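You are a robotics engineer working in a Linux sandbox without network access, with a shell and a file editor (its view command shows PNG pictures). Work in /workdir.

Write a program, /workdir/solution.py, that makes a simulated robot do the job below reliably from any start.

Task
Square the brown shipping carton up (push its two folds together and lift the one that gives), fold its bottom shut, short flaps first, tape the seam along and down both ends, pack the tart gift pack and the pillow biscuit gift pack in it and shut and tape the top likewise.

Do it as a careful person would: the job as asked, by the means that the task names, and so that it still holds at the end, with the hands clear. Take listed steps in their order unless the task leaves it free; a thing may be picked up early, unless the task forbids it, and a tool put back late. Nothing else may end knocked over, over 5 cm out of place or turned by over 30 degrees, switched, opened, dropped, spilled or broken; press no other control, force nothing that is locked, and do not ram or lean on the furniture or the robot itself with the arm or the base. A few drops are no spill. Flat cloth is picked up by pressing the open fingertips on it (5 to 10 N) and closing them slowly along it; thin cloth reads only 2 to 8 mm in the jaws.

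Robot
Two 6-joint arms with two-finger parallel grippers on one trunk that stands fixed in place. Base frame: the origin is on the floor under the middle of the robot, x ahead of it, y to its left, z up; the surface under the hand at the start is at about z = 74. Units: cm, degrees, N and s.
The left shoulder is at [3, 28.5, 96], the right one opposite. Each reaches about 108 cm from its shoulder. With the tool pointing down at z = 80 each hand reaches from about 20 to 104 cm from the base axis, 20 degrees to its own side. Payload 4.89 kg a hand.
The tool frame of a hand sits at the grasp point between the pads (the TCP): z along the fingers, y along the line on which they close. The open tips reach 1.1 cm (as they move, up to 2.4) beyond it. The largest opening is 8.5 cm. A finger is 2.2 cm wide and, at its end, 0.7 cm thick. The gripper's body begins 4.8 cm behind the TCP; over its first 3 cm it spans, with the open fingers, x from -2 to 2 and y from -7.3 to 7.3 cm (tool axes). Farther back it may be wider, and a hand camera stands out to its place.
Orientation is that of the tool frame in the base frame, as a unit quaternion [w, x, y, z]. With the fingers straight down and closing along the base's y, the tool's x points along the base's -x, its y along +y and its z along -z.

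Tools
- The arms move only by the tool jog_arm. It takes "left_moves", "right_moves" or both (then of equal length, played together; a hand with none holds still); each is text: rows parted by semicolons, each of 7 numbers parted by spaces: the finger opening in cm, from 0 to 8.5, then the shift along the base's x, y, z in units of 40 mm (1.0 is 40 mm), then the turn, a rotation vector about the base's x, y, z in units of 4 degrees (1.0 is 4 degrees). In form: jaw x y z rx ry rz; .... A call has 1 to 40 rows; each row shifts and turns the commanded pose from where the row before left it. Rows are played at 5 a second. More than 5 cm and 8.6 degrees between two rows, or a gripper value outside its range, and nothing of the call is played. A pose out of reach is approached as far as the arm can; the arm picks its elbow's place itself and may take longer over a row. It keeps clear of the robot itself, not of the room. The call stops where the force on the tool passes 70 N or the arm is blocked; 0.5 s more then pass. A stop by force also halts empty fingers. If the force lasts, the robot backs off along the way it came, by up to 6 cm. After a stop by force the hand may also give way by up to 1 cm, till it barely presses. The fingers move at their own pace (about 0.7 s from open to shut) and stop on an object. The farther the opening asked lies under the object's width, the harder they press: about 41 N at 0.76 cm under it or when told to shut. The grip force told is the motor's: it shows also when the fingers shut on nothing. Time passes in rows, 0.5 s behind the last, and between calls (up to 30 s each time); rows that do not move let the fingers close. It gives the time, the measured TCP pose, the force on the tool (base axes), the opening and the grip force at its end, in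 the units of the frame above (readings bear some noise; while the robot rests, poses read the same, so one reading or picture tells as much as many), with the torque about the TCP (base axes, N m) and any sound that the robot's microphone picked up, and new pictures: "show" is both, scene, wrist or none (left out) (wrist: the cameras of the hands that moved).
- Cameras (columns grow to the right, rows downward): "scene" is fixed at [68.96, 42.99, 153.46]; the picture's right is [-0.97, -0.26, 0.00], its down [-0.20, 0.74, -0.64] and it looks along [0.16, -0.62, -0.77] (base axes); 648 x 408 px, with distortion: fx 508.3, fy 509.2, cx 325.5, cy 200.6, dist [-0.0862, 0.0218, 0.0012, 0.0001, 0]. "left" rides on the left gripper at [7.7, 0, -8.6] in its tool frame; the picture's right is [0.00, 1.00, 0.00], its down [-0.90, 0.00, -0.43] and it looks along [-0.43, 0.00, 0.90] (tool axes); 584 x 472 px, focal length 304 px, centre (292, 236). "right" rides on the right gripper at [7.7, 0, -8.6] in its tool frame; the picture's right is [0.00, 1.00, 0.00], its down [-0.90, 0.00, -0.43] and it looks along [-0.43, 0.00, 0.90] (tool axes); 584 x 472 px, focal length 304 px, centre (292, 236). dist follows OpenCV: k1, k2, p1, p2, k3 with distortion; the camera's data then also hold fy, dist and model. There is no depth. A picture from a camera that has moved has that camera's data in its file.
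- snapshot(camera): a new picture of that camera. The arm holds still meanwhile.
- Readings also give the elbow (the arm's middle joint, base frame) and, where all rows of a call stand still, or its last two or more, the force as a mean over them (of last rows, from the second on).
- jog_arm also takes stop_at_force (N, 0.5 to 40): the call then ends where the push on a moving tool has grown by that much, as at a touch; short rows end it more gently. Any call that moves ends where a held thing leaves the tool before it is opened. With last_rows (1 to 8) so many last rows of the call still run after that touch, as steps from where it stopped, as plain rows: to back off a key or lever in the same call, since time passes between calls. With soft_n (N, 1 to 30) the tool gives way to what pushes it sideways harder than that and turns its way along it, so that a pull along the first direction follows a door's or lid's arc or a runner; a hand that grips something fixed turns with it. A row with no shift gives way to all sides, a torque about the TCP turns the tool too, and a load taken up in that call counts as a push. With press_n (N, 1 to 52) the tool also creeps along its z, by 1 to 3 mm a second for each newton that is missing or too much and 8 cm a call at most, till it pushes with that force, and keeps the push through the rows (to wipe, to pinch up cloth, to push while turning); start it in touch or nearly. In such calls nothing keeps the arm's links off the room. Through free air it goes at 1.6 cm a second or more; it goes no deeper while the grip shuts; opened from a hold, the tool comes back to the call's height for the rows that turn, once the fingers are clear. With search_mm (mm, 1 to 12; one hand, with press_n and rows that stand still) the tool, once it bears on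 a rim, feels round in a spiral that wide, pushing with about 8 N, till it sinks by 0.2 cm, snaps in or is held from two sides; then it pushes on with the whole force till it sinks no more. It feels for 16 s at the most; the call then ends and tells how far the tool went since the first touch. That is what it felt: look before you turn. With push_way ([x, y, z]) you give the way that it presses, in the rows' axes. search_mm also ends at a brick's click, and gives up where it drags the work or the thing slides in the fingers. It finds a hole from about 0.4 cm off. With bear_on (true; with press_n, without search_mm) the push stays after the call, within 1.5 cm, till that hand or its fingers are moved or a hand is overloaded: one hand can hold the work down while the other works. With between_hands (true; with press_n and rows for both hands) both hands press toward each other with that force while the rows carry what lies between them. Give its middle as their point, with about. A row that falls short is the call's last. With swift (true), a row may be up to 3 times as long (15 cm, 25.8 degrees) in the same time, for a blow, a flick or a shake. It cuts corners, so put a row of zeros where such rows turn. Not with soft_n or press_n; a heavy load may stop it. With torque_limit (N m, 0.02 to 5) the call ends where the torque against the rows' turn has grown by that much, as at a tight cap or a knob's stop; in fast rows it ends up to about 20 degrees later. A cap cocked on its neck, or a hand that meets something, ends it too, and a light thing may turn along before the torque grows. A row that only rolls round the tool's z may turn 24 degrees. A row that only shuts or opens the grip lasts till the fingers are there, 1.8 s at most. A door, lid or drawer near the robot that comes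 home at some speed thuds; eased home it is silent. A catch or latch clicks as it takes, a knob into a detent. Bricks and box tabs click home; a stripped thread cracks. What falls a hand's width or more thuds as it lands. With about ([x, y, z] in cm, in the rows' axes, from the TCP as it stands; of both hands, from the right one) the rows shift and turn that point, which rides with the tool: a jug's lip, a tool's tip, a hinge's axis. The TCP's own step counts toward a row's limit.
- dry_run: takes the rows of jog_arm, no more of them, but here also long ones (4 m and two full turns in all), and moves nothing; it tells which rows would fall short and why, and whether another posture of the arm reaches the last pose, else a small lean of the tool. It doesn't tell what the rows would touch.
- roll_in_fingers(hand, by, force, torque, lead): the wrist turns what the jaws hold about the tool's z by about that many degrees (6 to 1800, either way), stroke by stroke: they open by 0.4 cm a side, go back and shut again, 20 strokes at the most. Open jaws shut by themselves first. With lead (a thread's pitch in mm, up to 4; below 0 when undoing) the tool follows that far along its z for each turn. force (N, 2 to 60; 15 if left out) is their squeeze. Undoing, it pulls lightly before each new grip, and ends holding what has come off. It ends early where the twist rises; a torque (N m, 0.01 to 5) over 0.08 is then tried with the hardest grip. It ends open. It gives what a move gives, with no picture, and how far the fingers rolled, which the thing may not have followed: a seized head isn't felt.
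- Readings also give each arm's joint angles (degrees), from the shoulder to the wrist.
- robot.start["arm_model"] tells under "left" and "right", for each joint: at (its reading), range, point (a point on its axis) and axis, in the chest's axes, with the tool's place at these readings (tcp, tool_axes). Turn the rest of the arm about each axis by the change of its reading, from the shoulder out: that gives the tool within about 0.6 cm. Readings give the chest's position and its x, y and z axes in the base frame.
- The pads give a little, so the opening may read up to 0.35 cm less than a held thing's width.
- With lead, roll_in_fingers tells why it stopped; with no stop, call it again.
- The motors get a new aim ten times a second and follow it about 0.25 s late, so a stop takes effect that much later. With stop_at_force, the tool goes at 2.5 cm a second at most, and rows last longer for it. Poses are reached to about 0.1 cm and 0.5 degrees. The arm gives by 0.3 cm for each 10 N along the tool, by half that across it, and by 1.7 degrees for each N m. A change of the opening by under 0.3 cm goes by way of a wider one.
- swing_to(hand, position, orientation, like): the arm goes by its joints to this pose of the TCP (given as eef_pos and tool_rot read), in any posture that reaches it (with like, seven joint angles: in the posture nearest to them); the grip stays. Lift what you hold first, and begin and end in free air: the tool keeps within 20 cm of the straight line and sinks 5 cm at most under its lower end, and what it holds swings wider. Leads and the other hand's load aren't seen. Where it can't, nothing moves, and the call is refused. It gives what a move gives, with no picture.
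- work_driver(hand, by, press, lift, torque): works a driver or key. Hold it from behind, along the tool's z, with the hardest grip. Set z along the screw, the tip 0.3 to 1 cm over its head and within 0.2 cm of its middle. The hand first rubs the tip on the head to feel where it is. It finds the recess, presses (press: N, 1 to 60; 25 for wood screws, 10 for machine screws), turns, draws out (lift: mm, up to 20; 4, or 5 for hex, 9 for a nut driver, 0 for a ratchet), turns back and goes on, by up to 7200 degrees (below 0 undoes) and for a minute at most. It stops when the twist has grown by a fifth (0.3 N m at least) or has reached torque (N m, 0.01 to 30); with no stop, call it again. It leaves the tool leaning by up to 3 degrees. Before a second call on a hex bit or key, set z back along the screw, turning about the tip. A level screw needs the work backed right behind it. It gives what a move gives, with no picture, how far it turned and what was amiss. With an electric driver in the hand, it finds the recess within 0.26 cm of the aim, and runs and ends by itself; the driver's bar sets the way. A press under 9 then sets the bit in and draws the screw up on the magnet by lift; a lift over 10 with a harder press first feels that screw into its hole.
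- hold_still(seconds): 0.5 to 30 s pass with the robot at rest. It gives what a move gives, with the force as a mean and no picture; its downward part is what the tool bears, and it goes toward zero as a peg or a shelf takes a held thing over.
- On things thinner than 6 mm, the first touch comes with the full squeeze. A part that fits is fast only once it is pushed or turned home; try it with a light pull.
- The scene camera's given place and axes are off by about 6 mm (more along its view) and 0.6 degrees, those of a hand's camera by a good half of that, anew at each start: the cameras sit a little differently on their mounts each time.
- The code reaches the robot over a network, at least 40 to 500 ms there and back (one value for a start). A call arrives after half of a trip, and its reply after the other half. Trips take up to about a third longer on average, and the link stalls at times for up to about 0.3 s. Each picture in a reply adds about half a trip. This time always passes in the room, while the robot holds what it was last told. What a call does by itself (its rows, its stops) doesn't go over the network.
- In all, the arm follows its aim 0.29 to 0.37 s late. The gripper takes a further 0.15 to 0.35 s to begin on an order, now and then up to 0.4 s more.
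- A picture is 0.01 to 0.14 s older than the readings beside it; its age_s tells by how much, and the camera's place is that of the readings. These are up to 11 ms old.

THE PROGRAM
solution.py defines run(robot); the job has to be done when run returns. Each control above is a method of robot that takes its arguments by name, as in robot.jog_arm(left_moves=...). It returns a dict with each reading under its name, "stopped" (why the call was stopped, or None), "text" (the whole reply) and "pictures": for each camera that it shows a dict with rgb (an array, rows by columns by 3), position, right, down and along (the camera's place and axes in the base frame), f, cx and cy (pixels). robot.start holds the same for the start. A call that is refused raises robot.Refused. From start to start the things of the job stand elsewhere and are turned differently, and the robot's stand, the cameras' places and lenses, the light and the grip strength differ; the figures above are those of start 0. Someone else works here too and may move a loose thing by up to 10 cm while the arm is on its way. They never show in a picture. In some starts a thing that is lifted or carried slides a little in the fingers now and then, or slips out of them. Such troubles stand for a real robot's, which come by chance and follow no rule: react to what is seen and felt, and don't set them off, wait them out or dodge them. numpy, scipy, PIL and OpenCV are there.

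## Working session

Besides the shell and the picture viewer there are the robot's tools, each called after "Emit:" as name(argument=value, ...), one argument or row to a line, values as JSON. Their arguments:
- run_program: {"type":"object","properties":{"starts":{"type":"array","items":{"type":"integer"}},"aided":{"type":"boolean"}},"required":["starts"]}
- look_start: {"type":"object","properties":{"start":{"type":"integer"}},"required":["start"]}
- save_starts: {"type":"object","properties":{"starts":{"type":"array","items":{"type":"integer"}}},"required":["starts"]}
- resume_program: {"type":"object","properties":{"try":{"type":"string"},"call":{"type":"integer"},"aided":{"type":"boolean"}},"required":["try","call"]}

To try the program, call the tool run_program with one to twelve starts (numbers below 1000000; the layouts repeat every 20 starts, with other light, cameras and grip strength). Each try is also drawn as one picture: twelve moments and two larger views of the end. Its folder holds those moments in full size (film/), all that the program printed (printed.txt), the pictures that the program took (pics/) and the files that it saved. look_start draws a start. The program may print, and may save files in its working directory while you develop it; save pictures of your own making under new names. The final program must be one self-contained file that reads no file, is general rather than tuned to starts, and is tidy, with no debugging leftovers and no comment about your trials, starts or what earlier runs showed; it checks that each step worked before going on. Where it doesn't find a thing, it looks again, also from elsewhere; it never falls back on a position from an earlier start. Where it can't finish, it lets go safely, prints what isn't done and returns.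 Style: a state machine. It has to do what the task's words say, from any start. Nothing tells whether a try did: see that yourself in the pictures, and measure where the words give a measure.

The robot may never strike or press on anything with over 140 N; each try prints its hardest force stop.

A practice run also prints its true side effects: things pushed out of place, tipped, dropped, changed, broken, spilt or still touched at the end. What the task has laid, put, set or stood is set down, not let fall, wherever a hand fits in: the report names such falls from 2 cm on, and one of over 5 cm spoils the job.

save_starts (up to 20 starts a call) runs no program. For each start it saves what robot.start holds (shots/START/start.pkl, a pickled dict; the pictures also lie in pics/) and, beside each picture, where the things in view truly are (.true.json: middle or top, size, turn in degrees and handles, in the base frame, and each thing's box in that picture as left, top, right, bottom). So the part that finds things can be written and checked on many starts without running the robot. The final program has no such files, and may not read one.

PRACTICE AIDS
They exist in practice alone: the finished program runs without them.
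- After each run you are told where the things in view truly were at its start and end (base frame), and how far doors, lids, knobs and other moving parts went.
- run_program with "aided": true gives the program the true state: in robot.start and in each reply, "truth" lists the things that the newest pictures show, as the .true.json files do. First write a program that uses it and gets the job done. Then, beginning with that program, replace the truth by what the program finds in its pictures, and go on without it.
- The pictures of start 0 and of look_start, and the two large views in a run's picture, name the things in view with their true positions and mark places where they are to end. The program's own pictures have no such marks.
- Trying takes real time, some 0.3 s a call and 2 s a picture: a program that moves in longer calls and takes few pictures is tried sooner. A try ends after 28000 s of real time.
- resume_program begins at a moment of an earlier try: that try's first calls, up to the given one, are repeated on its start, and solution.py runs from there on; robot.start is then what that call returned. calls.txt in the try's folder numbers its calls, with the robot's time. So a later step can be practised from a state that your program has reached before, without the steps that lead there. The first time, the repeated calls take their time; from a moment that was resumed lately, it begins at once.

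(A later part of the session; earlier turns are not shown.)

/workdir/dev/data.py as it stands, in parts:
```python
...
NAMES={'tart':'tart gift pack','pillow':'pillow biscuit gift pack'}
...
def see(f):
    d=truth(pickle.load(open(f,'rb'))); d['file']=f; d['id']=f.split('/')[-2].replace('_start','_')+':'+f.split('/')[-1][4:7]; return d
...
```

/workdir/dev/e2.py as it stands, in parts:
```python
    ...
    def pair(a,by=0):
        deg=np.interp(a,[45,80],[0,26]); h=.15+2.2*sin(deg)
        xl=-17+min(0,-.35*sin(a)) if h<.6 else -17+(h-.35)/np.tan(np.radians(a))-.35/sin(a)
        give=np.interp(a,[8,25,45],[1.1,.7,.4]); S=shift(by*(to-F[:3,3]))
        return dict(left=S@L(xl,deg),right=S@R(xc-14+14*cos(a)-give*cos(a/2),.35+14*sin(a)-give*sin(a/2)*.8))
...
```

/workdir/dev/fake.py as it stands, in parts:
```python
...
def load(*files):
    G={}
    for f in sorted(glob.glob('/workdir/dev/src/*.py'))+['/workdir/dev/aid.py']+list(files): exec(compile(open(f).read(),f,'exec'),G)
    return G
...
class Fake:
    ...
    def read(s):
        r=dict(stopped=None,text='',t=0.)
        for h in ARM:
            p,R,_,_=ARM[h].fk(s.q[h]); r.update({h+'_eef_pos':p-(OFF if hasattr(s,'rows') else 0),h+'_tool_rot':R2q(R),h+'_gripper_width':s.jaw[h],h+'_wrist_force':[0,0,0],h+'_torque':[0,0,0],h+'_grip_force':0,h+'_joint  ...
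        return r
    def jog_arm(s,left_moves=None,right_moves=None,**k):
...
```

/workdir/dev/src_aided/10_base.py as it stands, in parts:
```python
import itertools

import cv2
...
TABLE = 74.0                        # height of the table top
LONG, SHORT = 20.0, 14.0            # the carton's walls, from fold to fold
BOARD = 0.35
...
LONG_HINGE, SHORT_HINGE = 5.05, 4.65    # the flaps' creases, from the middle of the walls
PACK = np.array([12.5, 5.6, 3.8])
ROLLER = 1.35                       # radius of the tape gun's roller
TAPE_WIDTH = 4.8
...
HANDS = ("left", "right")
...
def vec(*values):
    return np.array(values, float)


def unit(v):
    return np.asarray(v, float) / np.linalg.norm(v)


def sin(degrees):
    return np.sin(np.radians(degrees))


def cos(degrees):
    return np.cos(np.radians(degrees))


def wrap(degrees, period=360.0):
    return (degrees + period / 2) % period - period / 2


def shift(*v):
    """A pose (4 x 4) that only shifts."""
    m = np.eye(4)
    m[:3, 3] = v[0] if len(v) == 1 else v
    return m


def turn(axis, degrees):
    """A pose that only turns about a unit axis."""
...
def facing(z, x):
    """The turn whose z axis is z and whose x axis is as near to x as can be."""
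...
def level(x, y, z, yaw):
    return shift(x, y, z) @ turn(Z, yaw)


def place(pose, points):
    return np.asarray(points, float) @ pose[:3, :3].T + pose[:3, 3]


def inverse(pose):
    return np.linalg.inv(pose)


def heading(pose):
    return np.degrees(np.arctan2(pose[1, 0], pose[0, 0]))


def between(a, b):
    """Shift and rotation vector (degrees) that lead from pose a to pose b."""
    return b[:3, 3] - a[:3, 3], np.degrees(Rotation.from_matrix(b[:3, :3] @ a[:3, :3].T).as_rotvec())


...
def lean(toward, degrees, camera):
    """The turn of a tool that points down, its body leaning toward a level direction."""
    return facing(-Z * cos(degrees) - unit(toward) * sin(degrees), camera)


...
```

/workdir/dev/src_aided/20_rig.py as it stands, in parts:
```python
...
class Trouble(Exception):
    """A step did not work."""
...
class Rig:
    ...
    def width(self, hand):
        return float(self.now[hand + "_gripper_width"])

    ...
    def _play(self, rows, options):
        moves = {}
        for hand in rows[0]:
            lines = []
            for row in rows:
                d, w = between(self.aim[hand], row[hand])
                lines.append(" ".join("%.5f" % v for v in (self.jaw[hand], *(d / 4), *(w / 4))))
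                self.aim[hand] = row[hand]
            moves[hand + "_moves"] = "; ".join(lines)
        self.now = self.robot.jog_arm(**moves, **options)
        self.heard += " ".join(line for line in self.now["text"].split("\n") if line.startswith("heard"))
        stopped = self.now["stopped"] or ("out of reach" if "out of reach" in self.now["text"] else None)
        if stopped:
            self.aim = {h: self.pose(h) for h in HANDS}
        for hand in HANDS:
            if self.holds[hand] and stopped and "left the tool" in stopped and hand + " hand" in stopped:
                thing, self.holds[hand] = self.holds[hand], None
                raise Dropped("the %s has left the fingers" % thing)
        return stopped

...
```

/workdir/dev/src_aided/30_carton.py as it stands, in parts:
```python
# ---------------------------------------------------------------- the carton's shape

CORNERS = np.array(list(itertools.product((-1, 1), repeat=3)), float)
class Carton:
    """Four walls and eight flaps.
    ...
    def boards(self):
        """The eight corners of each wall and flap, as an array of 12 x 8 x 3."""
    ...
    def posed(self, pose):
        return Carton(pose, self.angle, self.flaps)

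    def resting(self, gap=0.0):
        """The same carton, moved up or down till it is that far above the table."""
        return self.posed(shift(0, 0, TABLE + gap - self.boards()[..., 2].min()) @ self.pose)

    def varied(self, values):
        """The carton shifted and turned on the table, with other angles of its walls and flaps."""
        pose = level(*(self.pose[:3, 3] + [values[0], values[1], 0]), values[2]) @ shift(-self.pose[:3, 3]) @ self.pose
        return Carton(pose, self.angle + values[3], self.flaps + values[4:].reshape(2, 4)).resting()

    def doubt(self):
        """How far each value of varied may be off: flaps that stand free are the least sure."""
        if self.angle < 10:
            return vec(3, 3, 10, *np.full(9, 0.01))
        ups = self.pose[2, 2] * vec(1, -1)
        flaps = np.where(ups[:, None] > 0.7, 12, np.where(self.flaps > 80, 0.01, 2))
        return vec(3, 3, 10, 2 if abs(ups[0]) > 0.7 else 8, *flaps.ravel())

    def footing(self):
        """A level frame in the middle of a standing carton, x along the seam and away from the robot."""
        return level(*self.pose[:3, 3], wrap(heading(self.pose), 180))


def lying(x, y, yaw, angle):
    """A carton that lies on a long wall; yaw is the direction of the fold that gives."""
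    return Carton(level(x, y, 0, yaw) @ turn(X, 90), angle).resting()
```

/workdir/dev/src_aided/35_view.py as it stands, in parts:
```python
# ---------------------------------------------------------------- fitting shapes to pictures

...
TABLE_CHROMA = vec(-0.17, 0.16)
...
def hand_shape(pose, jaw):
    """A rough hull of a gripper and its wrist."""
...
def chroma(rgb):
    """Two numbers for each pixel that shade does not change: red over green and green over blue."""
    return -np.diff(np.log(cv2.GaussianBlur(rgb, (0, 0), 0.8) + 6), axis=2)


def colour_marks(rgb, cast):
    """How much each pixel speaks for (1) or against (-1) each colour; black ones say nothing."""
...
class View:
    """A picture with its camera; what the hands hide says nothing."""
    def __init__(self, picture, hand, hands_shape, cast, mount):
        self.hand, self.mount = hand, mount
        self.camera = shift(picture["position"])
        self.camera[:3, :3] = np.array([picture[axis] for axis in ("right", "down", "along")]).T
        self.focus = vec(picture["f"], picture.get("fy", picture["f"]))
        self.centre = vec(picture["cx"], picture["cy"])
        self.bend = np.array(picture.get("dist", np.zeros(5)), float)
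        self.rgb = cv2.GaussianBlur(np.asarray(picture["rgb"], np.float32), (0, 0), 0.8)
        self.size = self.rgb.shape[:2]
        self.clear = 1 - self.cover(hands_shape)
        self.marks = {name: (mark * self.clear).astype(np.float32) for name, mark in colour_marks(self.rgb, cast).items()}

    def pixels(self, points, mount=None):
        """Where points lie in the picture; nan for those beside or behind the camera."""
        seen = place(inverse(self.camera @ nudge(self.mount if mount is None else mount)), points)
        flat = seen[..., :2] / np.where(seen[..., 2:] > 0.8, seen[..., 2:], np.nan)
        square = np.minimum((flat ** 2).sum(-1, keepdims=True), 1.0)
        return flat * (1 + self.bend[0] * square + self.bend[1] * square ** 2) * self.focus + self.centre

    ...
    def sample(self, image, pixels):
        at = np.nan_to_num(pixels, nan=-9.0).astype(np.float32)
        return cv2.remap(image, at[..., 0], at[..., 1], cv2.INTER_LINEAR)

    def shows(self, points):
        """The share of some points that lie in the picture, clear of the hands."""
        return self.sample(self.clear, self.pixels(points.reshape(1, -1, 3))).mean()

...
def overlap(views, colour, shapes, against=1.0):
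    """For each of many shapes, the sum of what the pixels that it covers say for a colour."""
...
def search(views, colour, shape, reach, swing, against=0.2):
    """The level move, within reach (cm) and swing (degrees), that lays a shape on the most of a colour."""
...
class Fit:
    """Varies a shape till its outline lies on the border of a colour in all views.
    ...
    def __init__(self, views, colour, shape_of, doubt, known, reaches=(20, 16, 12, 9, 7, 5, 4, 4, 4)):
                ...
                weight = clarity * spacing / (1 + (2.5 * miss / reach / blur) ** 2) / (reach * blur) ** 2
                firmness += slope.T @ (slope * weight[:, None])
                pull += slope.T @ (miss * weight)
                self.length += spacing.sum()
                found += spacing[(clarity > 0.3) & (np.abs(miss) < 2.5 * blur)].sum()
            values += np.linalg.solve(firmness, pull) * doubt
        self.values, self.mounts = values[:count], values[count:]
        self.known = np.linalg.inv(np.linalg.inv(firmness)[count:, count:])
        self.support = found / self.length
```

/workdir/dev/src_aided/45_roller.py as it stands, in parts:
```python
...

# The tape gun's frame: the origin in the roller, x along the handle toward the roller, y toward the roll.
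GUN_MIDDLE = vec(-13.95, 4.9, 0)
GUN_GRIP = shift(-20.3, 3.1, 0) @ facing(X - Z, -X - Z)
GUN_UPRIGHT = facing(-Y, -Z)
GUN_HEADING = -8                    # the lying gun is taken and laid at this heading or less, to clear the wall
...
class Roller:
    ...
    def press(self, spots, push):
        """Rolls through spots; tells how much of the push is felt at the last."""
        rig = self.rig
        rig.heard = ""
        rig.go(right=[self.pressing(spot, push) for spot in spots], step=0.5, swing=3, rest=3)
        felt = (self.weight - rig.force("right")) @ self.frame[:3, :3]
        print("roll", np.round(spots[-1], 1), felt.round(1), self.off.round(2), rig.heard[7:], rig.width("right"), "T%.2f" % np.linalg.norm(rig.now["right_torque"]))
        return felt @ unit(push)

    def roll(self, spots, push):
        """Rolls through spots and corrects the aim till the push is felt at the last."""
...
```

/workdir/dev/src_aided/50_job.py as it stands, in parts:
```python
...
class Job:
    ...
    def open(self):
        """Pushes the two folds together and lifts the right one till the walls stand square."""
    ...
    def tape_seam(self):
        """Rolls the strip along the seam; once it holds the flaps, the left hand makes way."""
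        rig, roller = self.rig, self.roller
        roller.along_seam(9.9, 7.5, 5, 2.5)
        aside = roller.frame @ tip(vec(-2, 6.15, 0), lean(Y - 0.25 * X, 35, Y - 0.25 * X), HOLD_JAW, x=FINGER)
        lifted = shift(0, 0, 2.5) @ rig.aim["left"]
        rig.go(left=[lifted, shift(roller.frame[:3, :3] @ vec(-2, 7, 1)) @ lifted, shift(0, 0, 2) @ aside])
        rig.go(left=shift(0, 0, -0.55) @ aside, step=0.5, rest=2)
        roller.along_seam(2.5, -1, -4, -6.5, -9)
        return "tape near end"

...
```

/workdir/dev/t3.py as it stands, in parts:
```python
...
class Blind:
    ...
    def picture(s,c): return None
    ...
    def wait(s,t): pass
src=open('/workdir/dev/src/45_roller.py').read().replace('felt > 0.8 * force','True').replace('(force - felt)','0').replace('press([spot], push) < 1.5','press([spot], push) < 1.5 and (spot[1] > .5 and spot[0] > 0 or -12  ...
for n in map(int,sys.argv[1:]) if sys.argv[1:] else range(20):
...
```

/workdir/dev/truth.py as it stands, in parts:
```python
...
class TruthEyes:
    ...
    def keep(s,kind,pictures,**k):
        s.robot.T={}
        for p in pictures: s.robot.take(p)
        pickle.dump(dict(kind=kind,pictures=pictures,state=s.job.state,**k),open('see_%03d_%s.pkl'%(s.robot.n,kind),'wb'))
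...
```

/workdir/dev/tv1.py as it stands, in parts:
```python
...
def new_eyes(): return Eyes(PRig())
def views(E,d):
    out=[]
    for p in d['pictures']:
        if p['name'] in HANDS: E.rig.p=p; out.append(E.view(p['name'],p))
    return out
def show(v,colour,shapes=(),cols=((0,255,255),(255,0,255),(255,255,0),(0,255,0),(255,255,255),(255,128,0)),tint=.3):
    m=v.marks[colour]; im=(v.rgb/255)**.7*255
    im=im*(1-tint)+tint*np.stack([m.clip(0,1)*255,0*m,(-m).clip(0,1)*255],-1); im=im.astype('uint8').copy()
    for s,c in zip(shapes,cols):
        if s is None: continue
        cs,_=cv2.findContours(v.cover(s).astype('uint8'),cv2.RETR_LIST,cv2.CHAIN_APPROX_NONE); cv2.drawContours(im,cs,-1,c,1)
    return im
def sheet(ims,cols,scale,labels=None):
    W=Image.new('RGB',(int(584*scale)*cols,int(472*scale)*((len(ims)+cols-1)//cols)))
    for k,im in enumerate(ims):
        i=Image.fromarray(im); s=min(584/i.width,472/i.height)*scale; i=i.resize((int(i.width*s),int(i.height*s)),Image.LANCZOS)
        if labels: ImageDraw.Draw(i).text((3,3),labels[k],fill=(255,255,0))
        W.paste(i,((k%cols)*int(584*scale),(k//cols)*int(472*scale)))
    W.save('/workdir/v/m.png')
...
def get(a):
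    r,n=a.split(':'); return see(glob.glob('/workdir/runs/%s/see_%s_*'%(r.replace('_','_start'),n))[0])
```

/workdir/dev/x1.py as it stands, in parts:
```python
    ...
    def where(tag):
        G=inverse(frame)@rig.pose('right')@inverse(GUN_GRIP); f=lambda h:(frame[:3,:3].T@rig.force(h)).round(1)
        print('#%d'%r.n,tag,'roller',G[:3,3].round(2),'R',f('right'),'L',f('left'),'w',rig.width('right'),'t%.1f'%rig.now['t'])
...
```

```bash
cd /workdir/dev; python3 - <<'E'
s=open('src/10_base.py').read()
s=s.replace("import itertools\n","import collections\nimport itertools\n")
open('src/10_base.py','w').write(s)

s=open('src/20_rig.py').read()
s=s.replace('''        self.now = self.robot.jog_arm(**moves, **options)
''','''        try:
            self.now = self.robot.jog_arm(**moves, **options)
        except self.robot.Refused as refusal:
            self.aim = {h: self.pose(h) for h in HANDS}
            raise Trouble("a move was refused: %s" % refusal)
''')
open('src/20_rig.py','w').write(s)

s=open('src/30_carton.py').read()
s=s.replace("the carton's shape","the things' shapes")
s=s.replace('''        return level(*self.pose[:3, 3], wrap(heading(self.pose), 180))
''','''        return level(*self.pose[:3, 3], wrap(heading(self.pose), 180))

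    def other_shapes(self, end):
        """The shapes that a carton in this place can have while an end is being shut."""
        x, y = self.pose[:2, 3]
        across = self.pose[:3, 1]
        frame = self.footing() if abs(across[2]) > 0.7 else level(x, y, 0, wrap(np.degrees(np.arctan2(-across[0], across[1])), 180))
        folds = [(a, b, 0, 0) for a in (0, 85) for b in (0, 85)] + [(88, 88, a, b) for a in (50, 90) for b in (50, 90)]
        if end == 0:
            return ([lying(x, y, -90, angle) for angle in (2, 45, 85)]
                    + [Carton(frame, 88, [flaps, np.zeros(4)]).resting() for flaps in folds])
        folds += [(a, a, -27, -27) for a in (0, 85)] + [(0, 0, 0, -27), (0, 0, -27, 0)]
        return ([Carton(frame @ turn(Y, by), 90, [np.full(4, 90), np.zeros(4)]).resting() for by in (0, 90, -90)]
                + [Carton(frame @ turn(Y, 180), 90, [np.full(4, 90), flaps]).resting() for flaps in folds])
''')
s=s.replace('''    return Carton(level(x, y, 0, yaw) @ turn(X, 90), angle).resting()
''','''    return Carton(level(x, y, 0, yaw) @ turn(X, 90), angle).resting()


class Pack:
    """A gift pack; the frame sits in its middle, x along it."""

    def __init__(self, name, pose, size=PACK):
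        self.name, self.pose, self.size = name, pose, size

    def shape(self, pose=None):
        return place(self.pose if pose is None else pose, CORNERS[None] * self.size / 2)

    def rolled(self):
        """The same pack lying on its other side."""
        size = self.size[[0, 2, 1]]
        return Pack(self.name, shift(0, 0, (size[2] - self.size[2]) / 2) @ self.pose, size)


def disc(x, y, radius, half):
    """A round slab about the z axis, made of crossing solids."""
    return [place(level(x, y, 0, yaw), CORNERS * [radius * cos(7.5), radius * sin(15), half]) for yaw in range(0, 180, 30)]


# The tape gun's frame: the origin in the roller, x along the handle toward the roller, y toward the roll.
GUN_SHAPE = np.array([CORNERS * [6.55, 1.08, 1.0] + [-22.9, 3.18, 0], CORNERS * [6.55, 0.65, 1.45] + [-22.9, 3.18, 0],
                      *disc(-10.05, 5.95, 5.27, 2.4)])
GUN_MIDDLE = vec(-13.95, 4.9, 0)
GUN_HEIGHT = 2.9
GUN_GRIP = shift(-20.3, 3.1, 0) @ facing(X - Z, -X - Z)

# The table's frame is at its near right corner, the leaflet's in the middle of its foot.
TABLE_SHAPE = np.array([(CORNERS + [1, 1, 0]) * [34, 41, 0.01]])
LEAFLET_SHAPE = np.array([place(turn(Y, 27), (CORNERS + Z) * [0.1, 21, 15.4])])
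LEAFLET_POINTS = place(turn(Y, 27), [(0, y, z) for y in range(-21, 22, 2) for z in range(0, 31, 2)])
''')
open('src/30_carton.py','w').write(s)

s=open('src/35_view.py').read()
s=s.replace("self.hand, self.mount = hand, mount","self.hand, self.cast, self.mount = hand, cast, mount")
s=s.replace('''    def shows(self, points):''','''    def colours(self, points):
        """The picture's colours at a grid of points."""
        return self.sample(self.rgb, self.pixels(points))

    def shows(self, points):''')
s=s.replace("        self.support = found / self.length\n","        self.support = found / self.length\n\n\n")
open('src/35_view.py','w').write(s)

s=open('src/45_roller.py').read()
a=s.index("# The tape gun's frame"); b=s.index("GUN_UPRIGHT")
s=s[:a]+s[b:]
s=s.replace('''        print("roll", np.round(spots[-1], 1), felt.round(1), self.off.round(2), rig.heard[7:], rig.width("right"), "T%.2f" % np.linalg.norm(rig.now["right_torque"]))\n''','')
s=s.replace('''        rig.heard = ""\n''','')
open('src/45_roller.py','w').write(s)
E
cat > src/40_eyes.py <<'E'
# ---------------------------------------------------------------- finding the things

def grid(xs, ys, zs):
    """All points with these coordinates, as rows and columns; one of the three is a single number."""
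    return np.squeeze(np.stack(np.meshgrid(xs, ys, zs, indexing="ij"), -1))


def fit_rigid(views, colour, shape, pose, known):
    """A thing that lies on the table near a pose: its fitted pose and the fit."""
    middle = place(pose, shape.mean((0, 1)))

    def moved(values):
        return level(*(middle + [*values[:2], 0]), values[2]) @ shift(-middle) @ pose

    fit = Fit(views, colour, lambda values: place(moved(values), shape), vec(3, 3, 10), known)
    return moved(fit.values), fit


def slot_depth(views, carton):
    """How dark the slots between the upper flaps of a flat carton are where they should be."""
    points = place(carton.pose, grid(np.arange(-1.5, 1.6, 0.15) + (SHORT - LONG) / 2, 0.5, [-11, -9, -7, 7, 9, 11]))
    profiles = [np.log(view.colours(points).sum(2) + 6).mean(1) for view in views if view.shows(points) > 0.99]
    return sum(np.median(profile) - profile.min() for profile in profiles)


class Eyes:
    """Takes pictures with the hands' cameras and learns their colour casts and mounts as it goes.

    The finders give None for what they do not find within reach (cm) and swing (degrees) of a guess.
    """

    def __init__(self, rig):
        self.rig = rig
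        self.casts = dict.fromkeys(HANDS, np.zeros(2))
        self.mounts = np.zeros(12)
        self.known = np.eye(12)

    def look(self, hands=HANDS):
        return [self.view(hand, self.rig.robot.snapshot(camera=hand)["pictures"][hand]) for hand in hands]

    def view(self, hand, picture):
        rgb = np.asarray(picture["rgb"], np.float32)
        colours = chroma(rgb)[rgb.max(2) > 60]
        green = colours[np.linalg.norm(colours - TABLE_CHROMA - self.casts[hand], axis=1) < 0.12]
        if len(green) > 15000:
            self.casts[hand] = np.median(green, axis=0) - TABLE_CHROMA
        hands = np.concatenate([hand_shape(self.rig.pose(h), self.rig.width(h)) for h in HANDS])
        return View(picture, hand, hands, self.casts[hand], self.mounts.reshape(2, 6)[HANDS.index(hand)])

    def find(self, views, colour, shape, guess, reach, swing):
        """The best pose for a shape and how well the views support it."""
        start = search(views, colour, place(guess, shape), reach, swing) @ guess if reach else guess
        pose, fit = fit_rigid(views, colour, shape, start, self.known)
        return pose, fit.support * (fit.length > 100)

    def table(self, views):
        pose, support = self.find(views, "table", TABLE_SHAPE, level(55, -66, TABLE, 0), 24, 0)
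        return pose if support > 0.35 else None

    def leaflet(self, views, table):
        pose, support = self.find(views, "paper", LEAFLET_SHAPE, table @ shift(42, 44, 0), 16, 0)
        return pose if support > 0.4 else None

    def gun(self, views, guess, reach):
        pose, support = self.find(views, "gun", GUN_SHAPE, guess, reach, 180)
        return pose if support > (0.55 if reach else 0.35) else None

    def pack(self, views, guess, reach):
        found = []
        for pack, bonus in ((guess, 0.12), (guess.rolled(), 0.0)):
            pose, support = self.find(views, pack.name, pack.shape(np.eye(4)), pack.pose, reach, 90)
            found += [(support + bonus, Pack(pack.name, pose, pack.size))] * int(support > 0.5)
        return max(found, key=lambda pair: pair[0])[1] if found else None

    def fit_carton(self, views, guess):
        fit = Fit(views, "carton", lambda values: guess.varied(values).boards(), guess.doubt(), self.known)
        return guess.varied(fit.values), fit

    def carton(self, views, guess, end, reach):
        """The carton in the guessed shape, or in another if that covers its colour better."""
        def covers(carton):
            return overlap(views, "carton", [carton.boards()])[0]

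        def sought(carton):
            return carton.posed(search(views, "carton", carton.boards(), reach, 90, against=0.6) @ carton.pose)

        def best(found):
            return max(found, key=lambda pair: covers(pair[0]) * (1.015 if pair is found[0] else 1))

        carton, fit = self.fit_carton(views, guess)
        if fit.support < 0.72:
            carton, fit = best([self.fit_carton(views, sought(guess)), (carton, fit)])
        others = carton.other_shapes(end)
        others = [sought(other) for other in others] if fit.support < 0.72 else [o for o in others if covers(o) > covers(carton)]
        carton, fit = best([(carton, fit)] + [self.fit_carton(views, other) for other in others])
        if fit.support < 0.62 or fit.length < 300:
            return None
        if fit.support > 0.8:
            self.mounts += fit.mounts
            self.known += 0.5 * (fit.known - self.known)
        if carton.angle > 15:
            return carton
        turned = lying(*carton.pose[:2, 3], heading(carton.pose) + 180, carton.angle)
        return max(carton, turned, key=lambda flat: slot_depth(views, flat))

    def held_gun(self, view, guess):
        """The gun's pose, from where the tape on its roller shows across the seam and up."""
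        ups, sides = np.arange(-5, 5.01, 0.1), np.arange(-8, 8.01, 0.1)
        marks = colour_marks(view.colours(place(guess, grid(-ups, 0, sides))), view.cast)["tape"]
        stencil = np.where((np.abs(sides[45:-45]) < TAPE_WIDTH / 2) & (ups[25:-25, None] > -ROLLER), 1, -1)
        match = cv2.matchTemplate(marks.astype(np.float32), stencil.astype(np.float32), cv2.TM_CCORR) / stencil.size
        row, column = np.unravel_index(match.argmax(), match.shape)
        if match.max() < 0.25:
            return None
        pivot = GUN_GRIP[:3, 3]
        swing = np.degrees(np.arcsin((sides[column] + 3.5) / pivot[0]))
        return guess @ shift(pivot) @ turn(Y, swing) @ shift(-pivot - (ups[row] + 2.5) * X)

    def held_pack(self, view, guess):
        """The pack as it sits between the fingers by now."""
        def pose(values):
            return guess.pose @ shift(values[0], 0, values[1]) @ turn(Y, values[2])

        fit = Fit([view], guess.name, lambda values: guess.shape(pose(values)), vec(1, 0.3, 4), self.known, reaches=(40, 30, 20, 14, 9, 6, 5, 5))
        return Pack(guess.name, pose(fit.values), guess.size) if fit.support > 0.4 else None

    @staticmethod
    def in_carton(views, name, carton):
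        """How many square cm of a pack's colour show through the open top."""
        points = place(carton.footing(), grid(np.arange(-9, 9.1, 0.25), np.arange(-6, 6.1, 0.25), SHORT_HINGE))
        return max((view.sample(view.marks[name], view.pixels(points)) > 0.5).sum() for view in views) / 16

    @staticmethod
    def tape_shown(views, carton):
        """How far the colour differs from that of the card beside it, where the tape is weakest on each face."""
        frame = carton.footing() @ shift(0, 0, LONG_HINGE + BOARD / 2)
        across, wall, down = vec(-5, -4, -0.7, 0.7, 4, 5), LONG / 2 + BOARD, [-1.5, -2.5, -3.5]
        faces = {"far end": (X, grid(wall, across, down)), "near end": (-X, grid(-wall, across, down)),
                 "seam": (Z, grid(np.arange(-9, 10), across, 0).swapaxes(0, 1))}
        shown = {}
        for name, (normal, points) in faces.items():
            points = place(frame, points)
            view = max(views, key=lambda v: unit(v.camera[:3, 3] - points[0, 0]) @ frame[:3, :3] @ normal * v.shows(points))
            colours = np.log(view.colours(points) + 6)
            warmth = colours[..., 0] - colours[..., 2]
            shown[name] = np.abs(warmth[2:4] - np.median(warmth[[0, 1, 4, 5]], axis=0)).min()
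        return shown


E
cat > tv6.py <<'E'
from tv1 import *
K=pickle.load(open('/tmp/keep.pkl','rb'))
ims=[];L=[]
for f,m,c in K:
    d=see(f); E=new_eyes(); E.mounts=m; E.casts=c; E.known=np.eye(12)*8; V=views(E,d)
    if d['kind']=='held':
        g=E.held_gun(V[0],d['guess']); print(d['id'],g is not None and place(inverse(d['guess']),g[:3,3]).round(1), d['truegun'] is not None and place(inverse(d['guess']),d['T']['blue tape gun']['centre'])-GUN_MIDDLE)
        if '47' in d['id'] or '50' in d['id']: ims.append(show(V[0],'tape',[place(d['guess'],np.array(disc(0,0,1.35,2.4))),g if g is None else place(g,np.array(disc(0,0,1.35,2.4)))],tint=.2)); L.append(d['id'])
for f,m,c in K:
    d=see(f); E=new_eyes(); E.mounts=m; E.casts=c; E.known=np.eye(12)*8; V=views(E,d)
    if d['kind']=='pack':
        P=Pack(d['name'],d['pictures'][0]['tools']['left']@inverse(shift(0,0,1.2)@lean(-X,12,X))); g=E.held_pack(V[0],P); t=d['T'].get(NAMES[d['name']])
        print(d['id'],g and (place(inverse(P.pose),g.pose[:3,3]).round(2),between(np.eye(4),inverse(P.pose)@g.pose)[1].round(1)),t and (place(inverse(P.pose),t['centre']).round(2),t.get('tilt')),'%.0f'%np.degrees(np.arccos(P.pose[2,2])), g and '%.0f'%np.degrees(np.arccos(g.pose[2,2])))
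        if '47' in d['id'] or '50' in d['id']: ims.append(show(V[0],d['name'],[P.shape(),g and g.shape()],tint=.2)); L.append(d['id'])
sheet(ims,4,.8,L)
E
export OMP_NUM_THREADS=1; python3 tv6.py
```

```text
032_12:106 [-0.3  0.  -0.3] [-0.27 -0.1  -0.29]
032_12:252 [ 0.3 -0.  -0.2] [ 0.17 -0.05 -0.15]
032_22:093 [-0.  -0.  -0.6] [ 0.07 -0.08 -0.37]
032_22:246 [ 0.1  0.  -0.2] [ 0.06 -0.09 -0.09]
032_25:116 [-0.2  0.  -0.1] [-0.22 -0.04 -0.11]
032_25:261 [-0.   0.   0.7] [-0.27  0.03  0.47]
033_43:095 [-0.2  0.  -0.2] [-0.05 -0.08 -0.18]
033_43:240 [-0.  -0.  -0.2] [ 0.09 -0.02 -0.06]
033_47:093 [ 0.3  0.  -1.8] [ 0.31 -0.03 -0.87]
033_47:235 [-0.   0.  -3.1] [-0.   -0.07 -1.37]
033_50:094 [-0.2  0.  -0.9] [-0.13 -0.05 -0.37]
033_50:238 [ 0.3  0.  -0. ] [ 0.25 -0.06 -0.03]
032_12:192 (array([-0.24,  0.  , -0.2 ]), array([0. , 2.3, 0. ])) (array([-0.16,  0.03, -0.09]), 20) 20 20
032_12:209 (array([-0.04, -0.  , -0.13]), array([ 0. , -0.6, -0. ])) (array([-0.09,  0.03,  0.04]), 1) 0 1
032_22:177 (array([-0.03,  0.  , -0.15]), array([-0. ,  1.8, -0. ])) (array([ 0.07, -0.03, -0.04]), 20) 20 20
032_22:203 (array([ 0.11, -0.  , -0.16]), array([ 0. ,  1.8, -0. ])) (array([ 0.16,  0.02, -0.08]), 0) 0 2
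032_25:202 (array([ 0.16,  0.  , -0.12]), array([-0. ,  1.8, -0. ])) (array([ 0.26, -0.02, -0.11]), 20) 20 20
032_25:218 (array([ 0.05,  0.  , -0.21]), array([-0. ,  2.2, -0. ])) (array([ 0.14, -0.03, -0.13]), 8) 0 2
033_43:181 (array([ 0.02,  0.  , -0.07]), array([ 0.,  1., -0.])) (array([ 0.04, -0.  ,  0.07]), 20) 20 20
033_43:197 None (array([-0.07,  0.07,  0.07]), 1) 0 None
033_47:175 (array([-0.18, -0.  , -0.5 ]), array([0. , 4.5, 0. ])) (array([ 0.07, -0.07, -0.78]), 20) 20 21
033_47:192 (array([-0.03, -0.  , -0.05]), array([0. , 1.3, 0. ])) (array([0.05, 0.03, 0.14]), 1) 0 1
033_50:178 (array([-0.13,  0.  , -0.06]), array([-0. ,  1.3,  0. ])) (array([-0.02, -0.01, -0.02]), 20) 20 20
033_50:195 (array([0.3 , 0.  , 0.08]), array([-0.,  3.,  0.])) (array([ 0.34, -0.  ,  0.06]), 1) 0 3
```

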